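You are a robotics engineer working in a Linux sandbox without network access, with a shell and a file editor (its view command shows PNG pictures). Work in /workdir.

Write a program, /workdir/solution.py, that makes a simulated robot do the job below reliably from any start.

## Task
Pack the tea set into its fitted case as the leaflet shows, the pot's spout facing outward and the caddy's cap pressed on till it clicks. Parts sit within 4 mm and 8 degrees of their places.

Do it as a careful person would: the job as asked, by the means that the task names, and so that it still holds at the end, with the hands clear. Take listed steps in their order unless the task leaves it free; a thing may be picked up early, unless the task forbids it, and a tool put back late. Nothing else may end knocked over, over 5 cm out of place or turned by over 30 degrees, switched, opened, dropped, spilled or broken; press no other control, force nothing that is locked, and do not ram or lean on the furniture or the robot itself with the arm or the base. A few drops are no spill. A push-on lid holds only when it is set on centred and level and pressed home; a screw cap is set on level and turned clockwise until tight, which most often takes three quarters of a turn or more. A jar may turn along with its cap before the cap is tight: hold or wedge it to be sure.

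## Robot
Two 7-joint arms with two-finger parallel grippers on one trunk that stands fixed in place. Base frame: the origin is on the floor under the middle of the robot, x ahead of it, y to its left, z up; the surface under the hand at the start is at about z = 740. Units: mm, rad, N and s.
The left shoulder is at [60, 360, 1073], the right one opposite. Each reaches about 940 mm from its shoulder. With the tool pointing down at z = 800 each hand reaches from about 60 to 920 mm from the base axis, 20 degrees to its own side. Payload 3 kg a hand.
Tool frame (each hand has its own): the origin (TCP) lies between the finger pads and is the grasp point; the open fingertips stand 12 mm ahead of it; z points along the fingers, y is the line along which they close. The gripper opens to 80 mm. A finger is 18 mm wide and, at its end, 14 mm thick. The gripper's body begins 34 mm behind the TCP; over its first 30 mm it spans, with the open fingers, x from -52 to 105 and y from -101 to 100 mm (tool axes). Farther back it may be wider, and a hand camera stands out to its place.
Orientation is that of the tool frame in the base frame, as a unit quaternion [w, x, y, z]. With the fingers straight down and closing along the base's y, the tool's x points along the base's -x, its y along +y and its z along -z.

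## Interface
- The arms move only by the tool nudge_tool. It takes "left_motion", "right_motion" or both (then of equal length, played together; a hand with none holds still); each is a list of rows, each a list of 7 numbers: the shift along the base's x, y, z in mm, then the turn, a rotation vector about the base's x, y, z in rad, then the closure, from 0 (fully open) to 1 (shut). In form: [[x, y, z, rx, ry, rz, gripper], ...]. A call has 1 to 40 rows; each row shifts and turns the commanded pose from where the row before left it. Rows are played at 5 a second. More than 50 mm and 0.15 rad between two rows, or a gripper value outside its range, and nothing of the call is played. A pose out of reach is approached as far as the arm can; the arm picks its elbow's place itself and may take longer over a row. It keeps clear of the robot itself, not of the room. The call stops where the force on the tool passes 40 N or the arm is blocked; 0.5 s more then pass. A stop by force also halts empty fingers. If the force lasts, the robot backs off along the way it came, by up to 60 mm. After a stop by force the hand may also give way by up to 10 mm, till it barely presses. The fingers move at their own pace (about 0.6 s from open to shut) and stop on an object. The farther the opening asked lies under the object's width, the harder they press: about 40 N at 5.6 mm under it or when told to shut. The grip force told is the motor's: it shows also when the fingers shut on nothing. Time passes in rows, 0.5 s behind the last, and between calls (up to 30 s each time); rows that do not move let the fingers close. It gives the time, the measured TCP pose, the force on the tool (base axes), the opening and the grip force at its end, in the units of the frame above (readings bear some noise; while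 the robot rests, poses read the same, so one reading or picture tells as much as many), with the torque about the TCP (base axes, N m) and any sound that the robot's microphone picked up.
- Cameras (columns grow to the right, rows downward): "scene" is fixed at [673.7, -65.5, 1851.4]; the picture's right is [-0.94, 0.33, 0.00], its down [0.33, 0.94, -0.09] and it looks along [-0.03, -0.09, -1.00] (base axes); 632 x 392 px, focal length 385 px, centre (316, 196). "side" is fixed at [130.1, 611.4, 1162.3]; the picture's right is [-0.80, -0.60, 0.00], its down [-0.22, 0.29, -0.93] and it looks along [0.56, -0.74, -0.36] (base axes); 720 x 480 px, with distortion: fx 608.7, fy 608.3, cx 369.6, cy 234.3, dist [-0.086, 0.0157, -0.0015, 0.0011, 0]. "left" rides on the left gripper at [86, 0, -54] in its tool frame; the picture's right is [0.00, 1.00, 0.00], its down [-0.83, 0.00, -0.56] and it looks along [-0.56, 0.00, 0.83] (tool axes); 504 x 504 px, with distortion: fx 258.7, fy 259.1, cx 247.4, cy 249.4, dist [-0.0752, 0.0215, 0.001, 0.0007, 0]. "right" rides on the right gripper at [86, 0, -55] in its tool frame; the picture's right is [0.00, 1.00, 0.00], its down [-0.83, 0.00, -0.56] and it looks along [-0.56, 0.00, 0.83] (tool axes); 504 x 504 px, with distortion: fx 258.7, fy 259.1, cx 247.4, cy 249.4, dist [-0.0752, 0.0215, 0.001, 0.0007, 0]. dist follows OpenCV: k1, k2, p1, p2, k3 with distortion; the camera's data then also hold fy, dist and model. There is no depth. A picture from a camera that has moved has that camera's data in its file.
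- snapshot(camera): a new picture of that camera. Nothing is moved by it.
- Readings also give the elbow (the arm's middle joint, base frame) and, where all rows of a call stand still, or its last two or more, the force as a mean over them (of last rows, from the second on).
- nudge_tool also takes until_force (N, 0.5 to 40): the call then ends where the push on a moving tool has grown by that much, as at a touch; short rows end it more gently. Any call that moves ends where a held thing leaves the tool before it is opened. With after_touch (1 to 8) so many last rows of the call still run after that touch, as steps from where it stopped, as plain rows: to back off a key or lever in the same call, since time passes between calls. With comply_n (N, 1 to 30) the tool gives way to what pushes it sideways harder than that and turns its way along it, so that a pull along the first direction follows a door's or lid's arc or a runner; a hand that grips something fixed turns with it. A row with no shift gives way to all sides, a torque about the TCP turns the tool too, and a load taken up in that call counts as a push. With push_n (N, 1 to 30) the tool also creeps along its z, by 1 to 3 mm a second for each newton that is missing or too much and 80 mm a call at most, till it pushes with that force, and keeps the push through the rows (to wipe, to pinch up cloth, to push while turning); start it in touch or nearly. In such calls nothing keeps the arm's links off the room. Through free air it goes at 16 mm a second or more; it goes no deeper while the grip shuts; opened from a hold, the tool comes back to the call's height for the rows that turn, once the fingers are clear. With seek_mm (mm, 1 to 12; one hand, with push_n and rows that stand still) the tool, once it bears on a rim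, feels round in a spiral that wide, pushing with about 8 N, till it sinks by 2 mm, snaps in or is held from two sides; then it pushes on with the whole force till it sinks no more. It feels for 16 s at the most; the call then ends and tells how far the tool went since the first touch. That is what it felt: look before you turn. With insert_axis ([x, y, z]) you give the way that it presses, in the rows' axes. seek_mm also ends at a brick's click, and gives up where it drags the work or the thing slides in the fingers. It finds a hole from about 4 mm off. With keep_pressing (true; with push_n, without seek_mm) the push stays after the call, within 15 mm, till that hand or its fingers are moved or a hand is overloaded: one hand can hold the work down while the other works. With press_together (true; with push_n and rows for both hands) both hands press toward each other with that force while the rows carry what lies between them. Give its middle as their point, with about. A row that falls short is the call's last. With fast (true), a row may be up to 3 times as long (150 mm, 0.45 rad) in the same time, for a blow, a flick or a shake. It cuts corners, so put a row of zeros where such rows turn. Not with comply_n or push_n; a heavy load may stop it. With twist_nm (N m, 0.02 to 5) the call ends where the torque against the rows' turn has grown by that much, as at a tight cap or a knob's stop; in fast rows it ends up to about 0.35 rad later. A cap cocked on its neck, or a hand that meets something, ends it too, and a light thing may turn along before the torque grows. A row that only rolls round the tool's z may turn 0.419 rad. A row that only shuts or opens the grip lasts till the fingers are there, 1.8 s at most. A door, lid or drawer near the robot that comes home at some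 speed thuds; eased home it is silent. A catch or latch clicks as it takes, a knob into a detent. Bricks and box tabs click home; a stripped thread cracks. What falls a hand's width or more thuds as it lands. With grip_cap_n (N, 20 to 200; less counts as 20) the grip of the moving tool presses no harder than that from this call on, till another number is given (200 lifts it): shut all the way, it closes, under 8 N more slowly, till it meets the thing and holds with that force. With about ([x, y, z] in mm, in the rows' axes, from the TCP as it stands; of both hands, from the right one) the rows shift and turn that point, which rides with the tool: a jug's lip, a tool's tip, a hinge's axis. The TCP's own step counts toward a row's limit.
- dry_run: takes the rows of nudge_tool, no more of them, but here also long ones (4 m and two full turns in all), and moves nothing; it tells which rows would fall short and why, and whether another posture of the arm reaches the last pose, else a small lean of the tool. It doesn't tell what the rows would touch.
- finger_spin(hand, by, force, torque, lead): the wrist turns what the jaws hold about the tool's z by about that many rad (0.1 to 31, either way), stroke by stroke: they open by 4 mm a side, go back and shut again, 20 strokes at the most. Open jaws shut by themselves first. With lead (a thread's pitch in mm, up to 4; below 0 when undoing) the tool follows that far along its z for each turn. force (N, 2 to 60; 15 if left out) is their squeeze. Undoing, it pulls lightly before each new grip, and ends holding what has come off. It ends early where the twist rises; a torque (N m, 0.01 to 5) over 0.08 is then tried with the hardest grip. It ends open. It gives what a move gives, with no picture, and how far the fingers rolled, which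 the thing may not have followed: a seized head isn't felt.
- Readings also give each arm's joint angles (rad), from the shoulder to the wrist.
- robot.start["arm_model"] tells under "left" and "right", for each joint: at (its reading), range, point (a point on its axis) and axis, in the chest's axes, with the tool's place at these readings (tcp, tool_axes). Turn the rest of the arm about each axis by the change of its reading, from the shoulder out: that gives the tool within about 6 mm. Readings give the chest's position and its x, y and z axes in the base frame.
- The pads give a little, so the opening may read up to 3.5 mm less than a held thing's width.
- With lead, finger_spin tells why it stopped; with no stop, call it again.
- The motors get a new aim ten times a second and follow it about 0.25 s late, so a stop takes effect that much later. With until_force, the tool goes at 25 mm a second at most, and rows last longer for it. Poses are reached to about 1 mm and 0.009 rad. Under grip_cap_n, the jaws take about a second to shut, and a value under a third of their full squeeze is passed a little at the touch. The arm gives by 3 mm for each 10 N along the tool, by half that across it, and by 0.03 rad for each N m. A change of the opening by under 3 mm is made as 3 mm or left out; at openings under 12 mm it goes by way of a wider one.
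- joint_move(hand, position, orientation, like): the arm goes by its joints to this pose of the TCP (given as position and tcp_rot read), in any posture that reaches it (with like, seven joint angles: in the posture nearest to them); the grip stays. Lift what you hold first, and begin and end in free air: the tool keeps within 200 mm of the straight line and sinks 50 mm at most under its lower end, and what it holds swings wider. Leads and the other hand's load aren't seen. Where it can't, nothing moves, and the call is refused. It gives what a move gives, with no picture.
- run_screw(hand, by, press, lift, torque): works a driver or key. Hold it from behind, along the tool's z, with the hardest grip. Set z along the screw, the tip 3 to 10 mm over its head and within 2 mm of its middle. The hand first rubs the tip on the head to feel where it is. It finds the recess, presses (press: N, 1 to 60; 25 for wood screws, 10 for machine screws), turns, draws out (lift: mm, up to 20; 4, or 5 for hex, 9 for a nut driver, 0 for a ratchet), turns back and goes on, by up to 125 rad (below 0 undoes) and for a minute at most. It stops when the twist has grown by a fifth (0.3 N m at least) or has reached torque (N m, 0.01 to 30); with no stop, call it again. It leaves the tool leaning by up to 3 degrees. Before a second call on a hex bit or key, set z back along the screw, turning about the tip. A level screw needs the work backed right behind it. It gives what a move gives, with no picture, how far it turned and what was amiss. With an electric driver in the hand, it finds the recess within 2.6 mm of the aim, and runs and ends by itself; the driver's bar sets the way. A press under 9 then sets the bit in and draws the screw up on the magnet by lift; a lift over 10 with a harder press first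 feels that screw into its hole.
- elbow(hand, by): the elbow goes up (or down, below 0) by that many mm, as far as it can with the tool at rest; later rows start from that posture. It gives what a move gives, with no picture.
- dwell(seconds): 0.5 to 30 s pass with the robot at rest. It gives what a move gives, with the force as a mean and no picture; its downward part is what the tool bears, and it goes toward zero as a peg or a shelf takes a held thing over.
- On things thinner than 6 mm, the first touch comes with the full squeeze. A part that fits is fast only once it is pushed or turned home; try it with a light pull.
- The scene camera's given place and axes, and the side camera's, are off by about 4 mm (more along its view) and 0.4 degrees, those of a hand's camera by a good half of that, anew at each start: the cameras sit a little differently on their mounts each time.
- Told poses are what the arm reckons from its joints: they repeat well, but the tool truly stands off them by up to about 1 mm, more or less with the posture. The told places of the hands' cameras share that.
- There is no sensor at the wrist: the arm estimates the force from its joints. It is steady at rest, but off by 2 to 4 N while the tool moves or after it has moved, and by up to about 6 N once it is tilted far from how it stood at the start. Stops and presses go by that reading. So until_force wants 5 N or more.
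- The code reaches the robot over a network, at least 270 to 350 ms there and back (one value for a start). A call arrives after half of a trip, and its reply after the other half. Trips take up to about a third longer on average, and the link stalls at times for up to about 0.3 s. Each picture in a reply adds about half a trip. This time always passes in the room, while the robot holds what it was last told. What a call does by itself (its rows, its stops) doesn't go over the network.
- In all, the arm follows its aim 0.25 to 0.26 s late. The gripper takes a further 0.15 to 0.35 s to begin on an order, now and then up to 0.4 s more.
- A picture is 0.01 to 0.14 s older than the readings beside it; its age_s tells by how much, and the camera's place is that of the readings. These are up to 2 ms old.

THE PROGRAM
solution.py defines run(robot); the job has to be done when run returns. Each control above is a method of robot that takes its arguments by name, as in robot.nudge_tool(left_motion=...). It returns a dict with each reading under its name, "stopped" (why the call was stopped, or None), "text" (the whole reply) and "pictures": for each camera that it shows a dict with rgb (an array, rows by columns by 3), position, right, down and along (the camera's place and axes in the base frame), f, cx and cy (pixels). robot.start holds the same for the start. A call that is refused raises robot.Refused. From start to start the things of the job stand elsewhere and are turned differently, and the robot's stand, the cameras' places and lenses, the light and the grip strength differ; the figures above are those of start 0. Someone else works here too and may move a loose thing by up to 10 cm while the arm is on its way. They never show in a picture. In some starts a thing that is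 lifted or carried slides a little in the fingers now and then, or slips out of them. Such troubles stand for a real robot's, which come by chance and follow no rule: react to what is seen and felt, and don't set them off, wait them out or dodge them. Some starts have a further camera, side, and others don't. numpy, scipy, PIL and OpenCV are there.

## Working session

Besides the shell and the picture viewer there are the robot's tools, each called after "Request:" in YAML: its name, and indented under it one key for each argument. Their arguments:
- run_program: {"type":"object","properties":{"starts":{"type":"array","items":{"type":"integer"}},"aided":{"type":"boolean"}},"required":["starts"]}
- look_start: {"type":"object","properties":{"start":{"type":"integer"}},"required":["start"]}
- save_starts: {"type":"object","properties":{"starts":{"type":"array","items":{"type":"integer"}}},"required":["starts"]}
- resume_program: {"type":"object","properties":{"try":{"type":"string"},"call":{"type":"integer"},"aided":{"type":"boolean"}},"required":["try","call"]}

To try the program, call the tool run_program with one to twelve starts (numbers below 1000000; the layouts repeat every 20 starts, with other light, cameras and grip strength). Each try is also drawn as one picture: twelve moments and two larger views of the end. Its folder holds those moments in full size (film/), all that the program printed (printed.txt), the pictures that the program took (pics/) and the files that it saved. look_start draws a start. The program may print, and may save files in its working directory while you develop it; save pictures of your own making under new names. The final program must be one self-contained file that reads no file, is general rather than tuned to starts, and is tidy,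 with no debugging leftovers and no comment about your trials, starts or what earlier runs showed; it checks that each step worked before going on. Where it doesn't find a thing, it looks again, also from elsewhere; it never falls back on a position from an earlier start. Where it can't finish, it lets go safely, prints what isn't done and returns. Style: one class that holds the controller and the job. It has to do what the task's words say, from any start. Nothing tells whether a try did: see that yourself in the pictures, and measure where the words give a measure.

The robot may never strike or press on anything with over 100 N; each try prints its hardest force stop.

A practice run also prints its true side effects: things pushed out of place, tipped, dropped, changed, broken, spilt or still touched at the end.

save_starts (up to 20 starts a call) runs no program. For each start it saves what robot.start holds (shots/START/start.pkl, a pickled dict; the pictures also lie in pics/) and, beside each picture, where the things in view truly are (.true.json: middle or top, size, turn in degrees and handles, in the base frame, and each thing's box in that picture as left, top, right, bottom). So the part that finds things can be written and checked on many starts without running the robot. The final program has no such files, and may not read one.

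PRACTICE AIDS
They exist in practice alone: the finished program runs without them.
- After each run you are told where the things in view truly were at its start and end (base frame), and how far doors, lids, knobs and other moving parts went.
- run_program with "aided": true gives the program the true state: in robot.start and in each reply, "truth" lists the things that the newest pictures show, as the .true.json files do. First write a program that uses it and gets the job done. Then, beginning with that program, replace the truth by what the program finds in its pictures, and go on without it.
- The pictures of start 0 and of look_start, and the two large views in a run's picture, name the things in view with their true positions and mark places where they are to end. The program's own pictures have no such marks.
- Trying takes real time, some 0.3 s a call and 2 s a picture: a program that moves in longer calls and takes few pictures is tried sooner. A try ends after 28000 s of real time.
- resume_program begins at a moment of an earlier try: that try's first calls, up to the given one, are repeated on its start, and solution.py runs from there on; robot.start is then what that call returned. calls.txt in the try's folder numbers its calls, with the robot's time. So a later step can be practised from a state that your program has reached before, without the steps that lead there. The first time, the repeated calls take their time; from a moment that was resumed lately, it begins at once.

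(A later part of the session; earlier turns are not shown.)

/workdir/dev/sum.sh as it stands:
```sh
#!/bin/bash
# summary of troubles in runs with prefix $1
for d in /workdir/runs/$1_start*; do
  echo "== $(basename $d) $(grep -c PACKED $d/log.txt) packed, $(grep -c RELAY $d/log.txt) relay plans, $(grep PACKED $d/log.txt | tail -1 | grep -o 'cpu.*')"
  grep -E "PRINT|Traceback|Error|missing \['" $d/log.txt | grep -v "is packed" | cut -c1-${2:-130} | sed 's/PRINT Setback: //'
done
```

Request:
run_program:
  starts: [164,165,167,169,170,171,173,174,177,179]
  aided: true

```text
start 164: the program ran to its end; ended at 1293 s after 678 calls; force stops 0; side effects: none; picture: runs/043_start164/film.png
truly, at the start (base frame, mm): small clay pot middle [710.0, 145.0, 775.0], turned -82.0 degrees; steel infuser middle [739.0, 292.0, 768.0], turned 103.0 degrees; clay pot lid middle [628.0, 100.0, 761.0], turned -90.0 degrees; pale green serving jug middle [715.0, -305.0, 778.0], turned -90.0 degrees; bamboo sieve middle [635.0, -475.0, 760.0], turned -90.0 degrees; blue tea caddy middle [716.0, -538.0, 775.0], turned -72.0 degrees; pale green tasting cup middle [625.0, 190.0, 767.0], turned -90.0 degrees; pale green tasting cup middle [635.0, 313.0, 767.0], turned 111.0 degrees; pale green tasting cup middle [630.0, -305.0, 767.0], turned -90.0 degrees; pale green tasting cup middle [580.0, -376.0, 767.0], turned 177.0 degrees; square bamboo saucer middle [545.0, 105.0, 753.0], turned -96.0 degrees; square bamboo saucer middle [349.0, 259.0, 744.0], turned 166.0 degrees; square bamboo saucer middle [545.0, 275.0, 753.0], turned -88.0 degrees; square bamboo saucer middle [545.0, -305.0, 753.0], turned -84.0 degrees; bamboo tongs middle [595.0, -602.0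, 747.0], turned 142.0 degrees; bamboo pot brush middle [522.0, -430.0, 756.0], turned -90.0 degrees
truly, at the end (base frame, mm): small clay pot middle [674.0, -25.0, 785.0], turned -90.0 degrees; steel infuser middle [674.0, -25.0, 800.0], turned 104.0 degrees; clay pot lid middle [674.0, -26.0, 824.0], turned -90.0 degrees; pale green serving jug middle [675.0, -128.0, 788.0], turned -92.0 degrees; bamboo sieve middle [674.0, -129.0, 815.0], turned -92.0 degrees; blue tea caddy middle [676.0, -200.0, 789.0], turned -77.0 degrees; pale green tasting cup middle [604.0, 2.0, 777.0], turned -87.0 degrees; pale green tasting cup middle [604.0, -64.0, 787.0], turned 109.0 degrees; pale green tasting cup middle [603.0, -63.0, 777.0], turned -88.0 degrees; pale green tasting cup middle [603.0, 2.0, 787.0], turned -163.0 degrees; square bamboo saucer middle [603.0, -167.0, 763.0], turned -180.0 degrees; square bamboo saucer middle [604.0, -168.0, 787.0], turned 90.0 degrees; square bamboo saucer middle [603.0, -168.0, 779.0], turned -90.0 degrees; square bamboo saucer middle [603.0, -168.0, 771.0], turned 180.0 degrees; bamboo tongs middle [547.0, -32.0, 782.0], turned -90.0 degrees; bamboo pot brush middle [547.0, -170.0, 782.0], turned -91.0 degrees
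The tea set is packed.

start 165: the program ran to its end; ended at 378 s after 260 calls; force stops 0; side effects: none; picture: runs/043_start165/film.png
truly, at the start (base frame, mm): small clay pot middle [681.0, 255.0, 775.0], turned -158.0 degrees; steel infuser middle [677.0, 342.0, 768.0], turned -116.0 degrees; clay pot lid middle [578.0, 200.0, 761.0], turned -90.0 degrees; pale green serving jug middle [665.0, -205.0, 778.0], turned -90.0 degrees; bamboo sieve middle [576.0, -432.0, 756.0], turned -51.0 degrees; blue tea caddy middle [727.0, -423.0, 775.0], turned 134.0 degrees; pale green tasting cup middle [575.0, 290.0, 767.0], turned -90.0 degrees; pale green tasting cup middle [584.0, 416.0, 767.0], turned 37.0 degrees; pale green tasting cup middle [580.0, -205.0, 767.0], turned -90.0 degrees; pale green tasting cup middle [585.0, -290.0, 767.0], turned -90.0 degrees; square bamboo saucer middle [495.0, 205.0, 753.0], turned -96.0 degrees; square bamboo saucer middle [336.0, 380.0, 744.0], turned 145.0 degrees; square bamboo saucer middle [495.0, 375.0, 753.0], turned -88.0 degrees; square bamboo saucer middle [495.0, -205.0, 753.0], turned -84.0 degrees; bamboo tongs middle [515.0, -331.0, 756.0], turned -90.0 degrees; bamboo pot brush middle [472.0, -330.0, 756.0], turned -90.0 degrees
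truly, at the end (base frame, mm): small clay pot middle [681.0, 255.0, 775.0], turned -157.0 degrees; steel infuser middle [677.0, 342.0, 768.0], turned -116.0 degrees; clay pot lid middle [578.0, 200.0, 761.0], turned -90.0 degrees; pale green serving jug middle [666.0, -206.0, 778.0], turned -89.0 degrees; bamboo sieve middle [576.0, -432.0, 756.0], turned -51.0 degrees; blue tea caddy middle [489.0, -167.0, 771.0], turned 90.0 degrees; pale green tasting cup middle [575.0, 290.0, 767.0], turned -90.0 degrees; pale green tasting cup middle [584.0, 416.0, 767.0], turned 37.0 degrees; pale green tasting cup middle [578.0, -207.0, 767.0], turned -95.0 degrees; pale green tasting cup middle [585.0, -290.0, 767.0], turned -90.0 degrees; square bamboo saucer middle [495.0, 205.0, 753.0], turned -96.0 degrees; square bamboo saucer middle [336.0, 380.0, 744.0], turned 145.0 degrees; square bamboo saucer middle [495.0, 375.0, 753.0], turned -88.0 degrees; square bamboo saucer middle [494.0, -211.0, 753.0], turned -87.0 degrees; bamboo tongs middle [515.0, -331.0, 756.0], turned -90.0 degrees; bamboo pot brush middle [472.0, -330.0, 756.0], turned -90.0 degrees
Not packed: caddy, jug, pot, sieve, infuser, lid, cap, cup, cup, cup, cup, saucer, saucer, saucer, saucer, tongs, brush.

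start 167: the program ran to its end; ended at 1581 s after 812 calls; force stops 0; side effects: none; picture: runs/043_start167/film.png
truly, at the start (base frame, mm): small clay pot middle [678.0, 174.0, 775.0], turned 81.0 degrees; steel infuser middle [682.0, 405.0, 759.0], turned 10.0 degrees; clay pot lid middle [578.0, 150.0, 761.0], turned -90.0 degrees; pale green serving jug middle [665.0, -255.0, 778.0], turned -90.0 degrees; bamboo sieve middle [585.0, -425.0, 760.0], turned -90.0 degrees; blue tea caddy middle [670.0, -425.0, 779.0], turned -90.0 degrees; pale green tasting cup middle [575.0, 240.0, 767.0], turned -90.0 degrees; pale green tasting cup middle [585.0, 325.0, 767.0], turned -90.0 degrees; pale green tasting cup middle [580.0, -255.0, 767.0], turned -90.0 degrees; pale green tasting cup middle [585.0, -340.0, 767.0], turned -90.0 degrees; square bamboo saucer middle [495.0, 155.0, 753.0], turned -96.0 degrees; square bamboo saucer middle [490.0, 240.0, 753.0], turned -92.0 degrees; square bamboo saucer middle [469.0, 348.0, 753.0], turned 137.0 degrees; square bamboo saucer middle [495.0, -255.0, 753.0], turned -84.0 degrees; bamboo tongs middle [515.0, -381.0, 756.0], turned -90.0 degrees; bamboo pot brush middle [472.0, -380.0, 756.0], turned -90.0 degrees
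truly, at the end (base frame, mm): small clay pot middle [626.0, 25.0, 785.0], turned -89.0 degrees; steel infuser middle [626.0, 25.0, 800.0], turned 56.0 degrees; clay pot lid middle [626.0, 25.0, 824.0], turned -94.0 degrees; pale green serving jug middle [626.0, -78.0, 788.0], turned -89.0 degrees; bamboo sieve middle [626.0, -77.0, 815.0], turned -95.0 degrees; blue tea caddy middle [624.0, -151.0, 789.0], turned -92.0 degrees; pale green tasting cup middle [555.0, 52.0, 777.0], turned -93.0 degrees; pale green tasting cup middle [553.0, -15.0, 787.0], turned -40.0 degrees; pale green tasting cup middle [554.0, -14.0, 777.0], turned -90.0 degrees; pale green tasting cup middle [554.0, 52.0, 787.0], turned -89.0 degrees; square bamboo saucer middle [553.0, -117.0, 779.0], turned -180.0 degrees; square bamboo saucer middle [553.0, -118.0, 787.0], turned 90.0 degrees; square bamboo saucer middle [554.0, -119.0, 771.0], turned -180.0 degrees; square bamboo saucer middle [553.0, -118.0, 763.0], turned -180.0 degrees; bamboo tongs middle [497.0, 18.0, 782.0], turned -89.0 degrees; bamboo pot brush middle [496.0, -120.0, 782.0], turned -90.0 degrees
The tea set is packed.

start 169: the program ran to its end; ended at 1350 s after 718 calls; force stops 0; side effects: none; picture: runs/043_start169/film.png
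truly, at the start (base frame, mm): small clay pot middle [769.0, 127.0, 775.0], turned 179.0 degrees; steel infuser middle [805.0, 219.0, 768.0], turned -18.0 degrees; clay pot lid middle [678.0, 50.0, 761.0], turned -90.0 degrees; pale green serving jug middle [765.0, -355.0, 778.0], turned -90.0 degrees; bamboo sieve middle [706.0, -529.0, 760.0], turned -91.0 degrees; blue tea caddy middle [790.0, -587.0, 775.0], turned -30.0 degrees; pale green tasting cup middle [675.0, 140.0, 767.0], turned -90.0 degrees; pale green tasting cup middle [731.0, 226.0, 767.0], turned -173.0 degrees; pale green tasting cup middle [680.0, -355.0, 767.0], turned -90.0 degrees; pale green tasting cup middle [685.0, -440.0, 767.0], turned -90.0 degrees; square bamboo saucer middle [595.0, 55.0, 753.0], turned -96.0 degrees; square bamboo saucer middle [590.0, 140.0, 753.0], turned -92.0 degrees; square bamboo saucer middle [573.0, 265.0, 753.0], turned -38.0 degrees; square bamboo saucer middle [595.0, -355.0, 753.0], turned -84.0 degrees; bamboo tongs middle [490.0, -560.0, 747.0], turned 148.0 degrees; bamboo pot brush middle [572.0, -480.0, 756.0], turned -90.0 degrees
truly, at the end (base frame, mm): small clay pot middle [725.0, -75.0, 785.0], turned -90.0 degrees; steel infuser middle [725.0, -74.0, 800.0], turned -33.0 degrees; clay pot lid middle [725.0, -73.0, 824.0], turned -92.0 degrees; pale green serving jug middle [725.0, -178.0, 788.0], turned -89.0 degrees; bamboo sieve middle [725.0, -177.0, 815.0], turned -31.0 degrees; blue tea caddy middle [724.0, -250.0, 789.0], turned -25.0 degrees; pale green tasting cup middle [654.0, -48.0, 787.0], turned -96.0 degrees; pale green tasting cup middle [653.0, -115.0, 787.0], turned -176.0 degrees; pale green tasting cup middle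 [653.0, -115.0, 777.0], turned -100.0 degrees; pale green tasting cup middle [654.0, -47.0, 777.0], turned -92.0 degrees; square bamboo saucer middle [654.0, -218.0, 763.0], turned 180.0 degrees; square bamboo saucer middle [654.0, -218.0, 779.0], turned 180.0 degrees; square bamboo saucer middle [653.0, -218.0, 787.0], turned -90.0 degrees; square bamboo saucer middle [653.0, -219.0, 771.0], turned 179.0 degrees; bamboo tongs middle [598.0, -81.0, 782.0], turned -91.0 degrees; bamboo pot brush middle [597.0, -219.0, 782.0], turned -90.0 degrees
The tea set is packed.

start 170: the program ran to its end; ended at 1435 s after 718 calls; force stops 0; side effects: none; picture: runs/043_start170/film.png
truly, at the start (base frame, mm): small clay pot middle [660.0, 295.0, 775.0], turned -82.0 degrees; steel infuser middle [746.0, 442.0, 759.0], turned 88.0 degrees; clay pot lid middle [578.0, 250.0, 761.0], turned -90.0 degrees; pale green serving jug middle [665.0, -155.0, 778.0], turned -90.0 degrees; bamboo sieve middle [599.0, -358.0, 760.0], turned -166.0 degrees; blue tea caddy middle [670.0, -325.0, 779.0], turned -90.0 degrees; pale green tasting cup middle [575.0, 340.0, 767.0], turned -90.0 degrees; pale green tasting cup middle [576.0, 450.0, 767.0], turned 152.0 degrees; pale green tasting cup middle [580.0, -155.0, 767.0], turned -90.0 degrees; pale green tasting cup middle [603.0, -234.0, 767.0], turned -2.0 degrees; square bamboo saucer middle [495.0, 255.0, 753.0], turned -96.0 degrees; square bamboo saucer middle [490.0, 340.0, 753.0], turned -92.0 degrees; square bamboo saucer middle [428.0, 434.0, 749.0], turned 71.0 degrees; square bamboo saucer middle [495.0, -155.0, 753.0], turned -84.0 degrees; bamboo tongs middle [515.0, -281.0, 756.0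], turned -90.0 degrees; bamboo pot brush middle [472.0, -280.0, 756.0], turned -90.0 degrees
truly, at the end (base frame, mm): small clay pot middle [625.0, 125.0, 785.0], turned -90.0 degrees; steel infuser middle [624.0, 126.0, 800.0], turned -23.0 degrees; clay pot lid middle [624.0, 125.0, 824.0], turned -89.0 degrees; pale green serving jug middle [625.0, 22.0, 788.0], turned -90.0 degrees; bamboo sieve middle [625.0, 22.0, 815.0], turned -167.0 degrees; blue tea caddy middle [626.0, -50.0, 789.0], turned -82.0 degrees; pale green tasting cup middle [554.0, 151.0, 777.0], turned -93.0 degrees; pale green tasting cup middle [554.0, 151.0, 787.0], turned 144.0 degrees; pale green tasting cup middle [555.0, 87.0, 777.0], turned -85.0 degrees; pale green tasting cup middle [554.0, 87.0, 787.0], turned 7.0 degrees; square bamboo saucer middle [553.0, -18.0, 779.0], turned -1.0 degrees; square bamboo saucer middle [553.0, -19.0, 763.0], turned -90.0 degrees; square bamboo saucer middle [553.0, -17.0, 787.0], turned 90.0 degrees; square bamboo saucer middle [554.0, -18.0, 771.0], turned -180.0 degrees; bamboo tongs middle [498.0, 119.0, 782.0], turned -90.0 degrees; bamboo pot brush middle [498.0, -19.0, 782.0], turned -90.0 degrees
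The tea set is packed.

start 171: the program ran to its end; ended at 1277 s after 653 calls; force stops 0; side effects: none; picture: runs/043_start171/film.png
truly, at the start (base frame, mm): small clay pot middle [685.0, 184.0, 775.0], turned 75.0 degrees; steel infuser middle [699.0, 303.0, 768.0], turned 175.0 degrees; clay pot lid middle [578.0, 150.0, 761.0], turned -90.0 degrees; pale green serving jug middle [679.0, -243.0, 778.0], turned -77.0 degrees; bamboo sieve middle [585.0, -425.0, 760.0], turned -90.0 degrees; blue tea caddy middle [670.0, -425.0, 779.0], turned -90.0 degrees; pale green tasting cup middle [575.0, 240.0, 767.0], turned -90.0 degrees; pale green tasting cup middle [613.0, 342.0, 767.0], turned -5.0 degrees; pale green tasting cup middle [580.0, -255.0, 767.0], turned -90.0 degrees; pale green tasting cup middle [585.0, -340.0, 767.0], turned -90.0 degrees; square bamboo saucer middle [495.0, 155.0, 753.0], turned -96.0 degrees; square bamboo saucer middle [490.0, 240.0, 753.0], turned -92.0 degrees; square bamboo saucer middle [521.0, 324.0, 753.0], turned 127.0 degrees; square bamboo saucer middle [495.0, -255.0, 753.0], turned -84.0 degrees; bamboo tongs middle [515.0, -381.0, 756.0], turned -90.0 degrees; bamboo pot brush middle [472.0, -380.0, 756.0], turned -90.0 degrees
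truly, at the end (base frame, mm): small clay pot middle [626.0, 24.0, 785.0], turned -90.0 degrees; steel infuser middle [626.0, 24.0, 800.0], turned 167.0 degrees; clay pot lid middle [626.0, 24.0, 824.0], turned -90.0 degrees; pale green serving jug middle [625.0, -78.0, 788.0], turned -90.0 degrees; bamboo sieve middle [626.0, -78.0, 815.0], turned -113.0 degrees; blue tea caddy middle [624.0, -150.0, 789.0], turned -89.0 degrees; pale green tasting cup middle [553.0, 52.0, 787.0], turned -98.0 degrees; pale green tasting cup middle [553.0, 51.0, 777.0], turned -13.0 degrees; pale green tasting cup middle [554.0, -14.0, 777.0], turned -87.0 degrees; pale green tasting cup middle [553.0, -14.0, 787.0], turned -98.0 degrees; square bamboo saucer middle [554.0, -117.0, 779.0], turned -180.0 degrees; square bamboo saucer middle [553.0, -118.0, 771.0], turned 0.0 degrees; square bamboo saucer middle [553.0, -118.0, 763.0], turned 180.0 degrees; square bamboo saucer middle [554.0, -118.0, 787.0], turned -180.0 degrees; bamboo tongs middle [497.0, 17.0, 782.0], turned -90.0 degrees; bamboo pot brush middle [497.0, -120.0, 782.0], turned -89.0 degrees
The tea set is packed.

start 173: the program ran to its end; ended at 1316 s after 658 calls; force stops 0; side effects: none; picture: runs/043_start173/film.png
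truly, at the start (base frame, mm): small clay pot middle [660.0, 145.0, 775.0], turned -82.0 degrees; steel infuser middle [744.0, 241.0, 759.0], turned 54.0 degrees; clay pot lid middle [578.0, 100.0, 761.0], turned -90.0 degrees; pale green serving jug middle [678.0, -288.0, 778.0], turned -6.0 degrees; bamboo sieve middle [600.0, -495.0, 760.0], turned -161.0 degrees; blue tea caddy middle [709.0, -483.0, 779.0], turned 96.0 degrees; pale green tasting cup middle [575.0, 190.0, 767.0], turned -90.0 degrees; pale green tasting cup middle [604.0, 299.0, 767.0], turned -108.0 degrees; pale green tasting cup middle [580.0, -305.0, 767.0], turned -90.0 degrees; pale green tasting cup middle [585.0, -390.0, 767.0], turned -90.0 degrees; square bamboo saucer middle [495.0, 105.0, 753.0], turned -96.0 degrees; square bamboo saucer middle [490.0, 190.0, 753.0], turned -92.0 degrees; square bamboo saucer middle [508.0, 299.0, 753.0], turned 57.0 degrees; square bamboo saucer middle [495.0, -305.0, 753.0], turned -84.0 degrees; bamboo tongs middle [370.0, -471.0, 747.0], turned -131.0 degrees; bamboo pot brush middle [472.0, -430.0, 756.0], turned -90.0 degrees
truly, at the end (base frame, mm): small clay pot middle [625.0, -25.0, 785.0], turned -90.0 degrees; steel infuser middle [625.0, -25.0, 800.0], turned 61.0 degrees; clay pot lid middle [625.0, -25.0, 824.0], turned -89.0 degrees; pale green serving jug middle [624.0, -128.0, 788.0], turned -90.0 degrees; bamboo sieve middle [624.0, -127.0, 815.0], turned -166.0 degrees; blue tea caddy middle [624.0, -200.0, 789.0], turned 89.0 degrees; pale green tasting cup middle [553.0, 2.0, 777.0], turned -86.0 degrees; pale green tasting cup middle [554.0, 1.0, 787.0], turned -100.0 degrees; pale green tasting cup middle [554.0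, -64.0, 777.0], turned -82.0 degrees; pale green tasting cup middle [554.0, -65.0, 787.0], turned -79.0 degrees; square bamboo saucer middle [553.0, -168.0, 763.0], turned -180.0 degrees; square bamboo saucer middle [554.0, -168.0, 771.0], turned 180.0 degrees; square bamboo saucer middle [553.0, -168.0, 779.0], turned 90.0 degrees; square bamboo saucer middle [554.0, -167.0, 787.0], turned 179.0 degrees; bamboo tongs middle [497.0, -33.0, 782.0], turned -89.0 degrees; bamboo pot brush middle [496.0, -170.0, 782.0], turned -91.0 degrees
The tea set is packed.

start 174: the program ran to its end; ended at 1298 s after 712 calls; force stops 0; side effects: none; picture: runs/043_start174/film.png
truly, at the start (base frame, mm): small clay pot middle [660.0, 145.0, 775.0], turned -82.0 degrees; steel infuser middle [655.0, 242.0, 768.0], turned 122.0 degrees; clay pot lid middle [578.0, 100.0, 761.0], turned -90.0 degrees; pale green serving jug middle [665.0, -305.0, 778.0], turned -90.0 degrees; bamboo sieve middle [592.0, -511.0, 760.0], turned -9.0 degrees; blue tea caddy middle [670.0, -475.0, 779.0], turned -90.0 degrees; pale green tasting cup middle [575.0, 190.0, 767.0], turned -90.0 degrees; pale green tasting cup middle [546.0, 355.0, 759.0], turned 1.0 degrees; pale green tasting cup middle [580.0, -305.0, 767.0], turned -90.0 degrees; pale green tasting cup middle [585.0, -390.0, 767.0], turned -90.0 degrees; square bamboo saucer middle [495.0, 105.0, 753.0], turned -96.0 degrees; square bamboo saucer middle [490.0, 190.0, 753.0], turned -92.0 degrees; square bamboo saucer middle [347.0, 266.0, 744.0], turned 1.0 degrees; square bamboo saucer middle [495.0, -305.0, 753.0], turned -84.0 degrees; bamboo tongs middle [515.0, -431.0, 756.0], turned -90.0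 degrees; bamboo pot brush middle [472.0, -430.0, 756.0], turned -90.0 degrees
truly, at the end (base frame, mm): small clay pot middle [625.0, -26.0, 785.0], turned -90.0 degrees; steel infuser middle [626.0, -26.0, 800.0], turned 113.0 degrees; clay pot lid middle [626.0, -26.0, 824.0], turned -89.0 degrees; pale green serving jug middle [626.0, -128.0, 788.0], turned -94.0 degrees; bamboo sieve middle [625.0, -129.0, 815.0], turned -43.0 degrees; blue tea caddy middle [624.0, -200.0, 789.0], turned -83.0 degrees; pale green tasting cup middle [554.0, 2.0, 777.0], turned -94.0 degrees; pale green tasting cup middle [554.0, -64.0, 787.0], turned -132.0 degrees; pale green tasting cup middle [554.0, -64.0, 777.0], turned -90.0 degrees; pale green tasting cup middle [554.0, 2.0, 787.0], turned -86.0 degrees; square bamboo saucer middle [554.0, -169.0, 763.0], turned 180.0 degrees; square bamboo saucer middle [553.0, -168.0, 779.0], turned -180.0 degrees; square bamboo saucer middle [553.0, -168.0, 787.0], turned -90.0 degrees; square bamboo saucer middle [554.0, -168.0, 771.0], turned -180.0 degrees; bamboo tongs middle [496.0, -32.0, 782.0], turned -88.0 degrees; bamboo pot brush middle [497.0, -170.0, 782.0], turned -90.0 degrees
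The tea set is packed.

start 177: the program ran to its end; ended at 1623 s after 830 calls; force stops 0; side effects: none; picture: runs/043_start177/film.png
truly, at the start (base frame, mm): small clay pot middle [687.0, 235.0, 775.0], turned -7.0 degrees; steel infuser middle [677.0, 320.0, 768.0], turned 124.0 degrees; clay pot lid middle [578.0, 200.0, 761.0], turned -90.0 degrees; pale green serving jug middle [680.0, -223.0, 778.0], turned 10.0 degrees; bamboo sieve middle [585.0, -375.0, 760.0], turned -90.0 degrees; blue tea caddy middle [695.0, -410.0, 779.0], turned 66.0 degrees; pale green tasting cup middle [575.0, 290.0, 767.0], turned -90.0 degrees; pale green tasting cup middle [595.0, 364.0, 767.0], turned 178.0 degrees; pale green tasting cup middle [580.0, -205.0, 767.0], turned -90.0 degrees; pale green tasting cup middle [571.0, -286.0, 767.0], turned -103.0 degrees; square bamboo saucer middle [495.0, 205.0, 753.0], turned -96.0 degrees; square bamboo saucer middle [490.0, 290.0, 753.0], turned -92.0 degrees; square bamboo saucer middle [426.0, 391.0, 749.0], turned 22.0 degrees; square bamboo saucer middle [495.0, -205.0, 753.0], turned -84.0 degrees; bamboo tongs middle [515.0, -331.0, 756.0], turned -90.0 degrees; bamboo pot brush middle [472.0, -330.0, 756.0], turned -90.0 degrees
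truly, at the end (base frame, mm): small clay pot middle [625.0, 75.0, 785.0], turned -90.0 degrees; steel infuser middle [625.0, 76.0, 800.0], turned 128.0 degrees; clay pot lid middle [626.0, 76.0, 824.0], turned -97.0 degrees; pale green serving jug middle [625.0, -29.0, 788.0], turned -89.0 degrees; bamboo sieve middle [625.0, -29.0, 815.0], turned -98.0 degrees; blue tea caddy middle [624.0, -100.0, 789.0], turned 75.0 degrees; pale green tasting cup middle [554.0, 102.0, 787.0], turned -92.0 degrees; pale green tasting cup middle [554.0, 102.0, 777.0], turned -177.0 degrees; pale green tasting cup middle [555.0, 37.0, 777.0], turned -88.0 degrees; pale green tasting cup middle [554.0, 36.0, 787.0], turned -86.0 degrees; square bamboo saucer middle [553.0, -67.0, 779.0], turned 0.0 degrees; square bamboo saucer middle [553.0, -68.0, 771.0], turned -90.0 degrees; square bamboo saucer middle [553.0, -69.0, 787.0], turned 0.0 degrees; square bamboo saucer middle [553.0, -68.0, 763.0], turned 180.0 degrees; bamboo tongs middle [496.0, 68.0, 782.0], turned -89.0 degrees; bamboo pot brush middle [497.0, -71.0, 782.0], turned -90.0 degrees
The tea set is packed.

start 179: the program ran to its end; ended at 1369 s after 751 calls; force stops 0; side effects: none; picture: runs/043_start179/film.png
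truly, at the start (base frame, mm): small clay pot middle [730.0, 173.0, 775.0], turned 173.0 degrees; steel infuser middle [701.0, 316.0, 768.0], turned -5.0 degrees; clay pot lid middle [628.0, 100.0, 761.0], turned -90.0 degrees; pale green serving jug middle [724.0, -317.0, 778.0], turned -52.0 degrees; bamboo sieve middle [749.0, -486.0, 760.0], turned -97.0 degrees; blue tea caddy middle [509.0, -423.0, 779.0], turned -109.0 degrees; pale green tasting cup middle [625.0, 190.0, 767.0], turned -90.0 degrees; pale green tasting cup middle [615.0, 279.0, 767.0], turned 20.0 degrees; pale green tasting cup middle [630.0, -305.0, 767.0], turned -90.0 degrees; pale green tasting cup middle [635.0, -390.0, 767.0], turned -90.0 degrees; square bamboo saucer middle [545.0, 105.0, 753.0], turned -96.0 degrees; square bamboo saucer middle [540.0, 190.0, 753.0], turned -92.0 degrees; square bamboo saucer middle [479.0, 270.0, 749.0], turned 21.0 degrees; square bamboo saucer middle [545.0, -305.0, 753.0], turned -84.0 degrees; bamboo tongs middle [565.0, -431.0, 756.0], turned -90.0 degrees; bamboo pot brush middle [606.0, -531.0, 747.0], turned -1.0 degrees
truly, at the end (base frame, mm): small clay pot middle [675.0, -26.0, 785.0], turned -90.0 degrees; steel infuser middle [675.0, -26.0, 800.0], turned -1.0 degrees; clay pot lid middle [675.0, -26.0, 824.0], turned -90.0 degrees; pale green serving jug middle [675.0, -127.0, 788.0], turned -88.0 degrees; bamboo sieve middle [674.0, -127.0, 815.0], turned -74.0 degrees; blue tea caddy middle [674.0, -201.0, 789.0], turned -98.0 degrees; pale green tasting cup middle [604.0, 1.0, 777.0], turned -88.0 degrees; pale green tasting cup middle [604.0, 1.0, 787.0], turned 0.0 degrees; pale green tasting cup middle [604.0, -64.0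, 777.0], turned -86.0 degrees; pale green tasting cup middle [603.0, -65.0, 787.0], turned -82.0 degrees; square bamboo saucer middle [604.0, -168.0, 763.0], turned 180.0 degrees; square bamboo saucer middle [604.0, -168.0, 771.0], turned 180.0 degrees; square bamboo saucer middle [604.0, -168.0, 779.0], turned -90.0 degrees; square bamboo saucer middle [604.0, -168.0, 787.0], turned 180.0 degrees; bamboo tongs middle [547.0, -33.0, 782.0], turned -90.0 degrees; bamboo pot brush middle [548.0, -169.0, 782.0], turned -90.0 degrees
The tea set is packed.
```

```bash
cd /workdir; ls; cat build.sh; dev/sum.sh 043; wc -l src/*
```

```text
build.sh
dev
exp.py
final_035.py
pics
runs
shots
solution.py
src
src_010
src_024
src_027
src_035
src_042
src_043
start0
view
#!/bin/sh
# build.sh [dev [STRESS [RUN CALL]]]
cd /workdir; cat src/p[1-6].py > solution.py
if [ "$1" = dev ]; then
  cat src/dev.py >> solution.py
  echo "STOP = ${STOP:-999}; STRESS = ${2:-0}; STRESS_KINDS = '${KINDS:-caddy jug pot sieve infuser lid cap cup saucer tongs brush}'.split()" >> solution.py
  [ -n "$3" ] && python3 -c "
import pickle; print('RESUME_CALL = $4; RESUME =', repr(pickle.load(open('/workdir/runs/$3/states.pkl','rb'))[$4]))" >> solution.py
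fi
python3 -c "import solution" && rm -f log.txt; wc -l solution.py
== 043_start164 17 packed, 0 relay plans, cpu 89
 961.7 the saucer slipped out of the fingers.
1161.6 the brush has slid too far to be put in.
== 043_start165 0 packed, 2 relay plans, 
 161.8 the caddy slipped out of the fingers.
 291.8 the left hand was held up on its way.
 293.6 there is no free spot for the caddy.
 298.3 there is no free spot for the caddy.
 303.0 there is no free spot for the caddy.
 307.8 there is no free spot for the caddy.
 312.6 there is no free spot for the caddy.
 317.3 there is no free spot for the caddy.
 322.1 there is no free spot for the caddy.
 326.9 there is no free spot for the caddy.
 331.7 there is no free spot for the caddy.
 336.5 there is no free spot for the caddy.
 341.3 there is no free spot for the caddy.
 346.0 there is no free spot for the caddy.
 350.7 there is no free spot for the caddy.
 377.7 PRINT Not packed: caddy, jug, pot, sieve, infuser, lid, cap, cup, cup, cup, cup, saucer, saucer, saucer, saucer, tongs, bru
== 043_start167 18 packed, 6 relay plans, cpu 150
 608.0 PRINT The sieve no longer sits right.
 625.0 the sieve does not sit right.
 743.8 the cup slipped out of the fingers.
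1255.5 the saucer slipped out of the fingers.
1318.3 the left arm has no room to come down.
1324.7 the left arm has no room to come down.
== 043_start169 17 packed, 2 relay plans, cpu 109
 209.5 the jug slipped out of the fingers.
 372.5 the sieve is not where it was.
1120.2 the tongs slipped out of the fingers.
1235.6 the brush slipped out of the fingers.
== 043_start170 17 packed, 4 relay plans, cpu 129
 413.4 the infuser was not gripped.
 548.8 the infuser is not where it was.
1135.2 the saucer slipped out of the fingers.
== 043_start171 17 packed, 2 relay plans, cpu 113
 391.7 the infuser slipped out of the fingers.
 698.1 the cup slipped out of the fingers.
== 043_start173 17 packed, 3 relay plans, cpu 116
 821.5 the cup slipped out of the fingers.
== 043_start174 17 packed, 0 relay plans, cpu 89
 270.4 the pot slipped out of the fingers.
 507.3 the cap is not where it was.
 700.0 the cup slipped out of the fingers.
 982.1 the saucer slipped out of the fingers.
== 043_start177 21 packed, 4 relay plans, cpu 364
 380.4 the infuser slipped out of the fingers.
1156.7 PRINT The jug has turned under the sieve.
1389.0 PRINT The jug has turned under the sieve.
== 043_start179 18 packed, 4 relay plans, cpu 116
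 184.3 the jug is not where it was.
 549.5 PRINT The lid no longer sits right.
 747.0 the cup slipped out of the fingers.
 990.8 the saucer could not be reached round.
1054.7 the saucer slipped out of the fingers.
   100 src/dev.py
   179 src/p1.py
   151 src/p2.py
   200 src/p3.py
   380 src/p4.py
   284 src/p5.py
   725 src/p6.py
  2019 total
```

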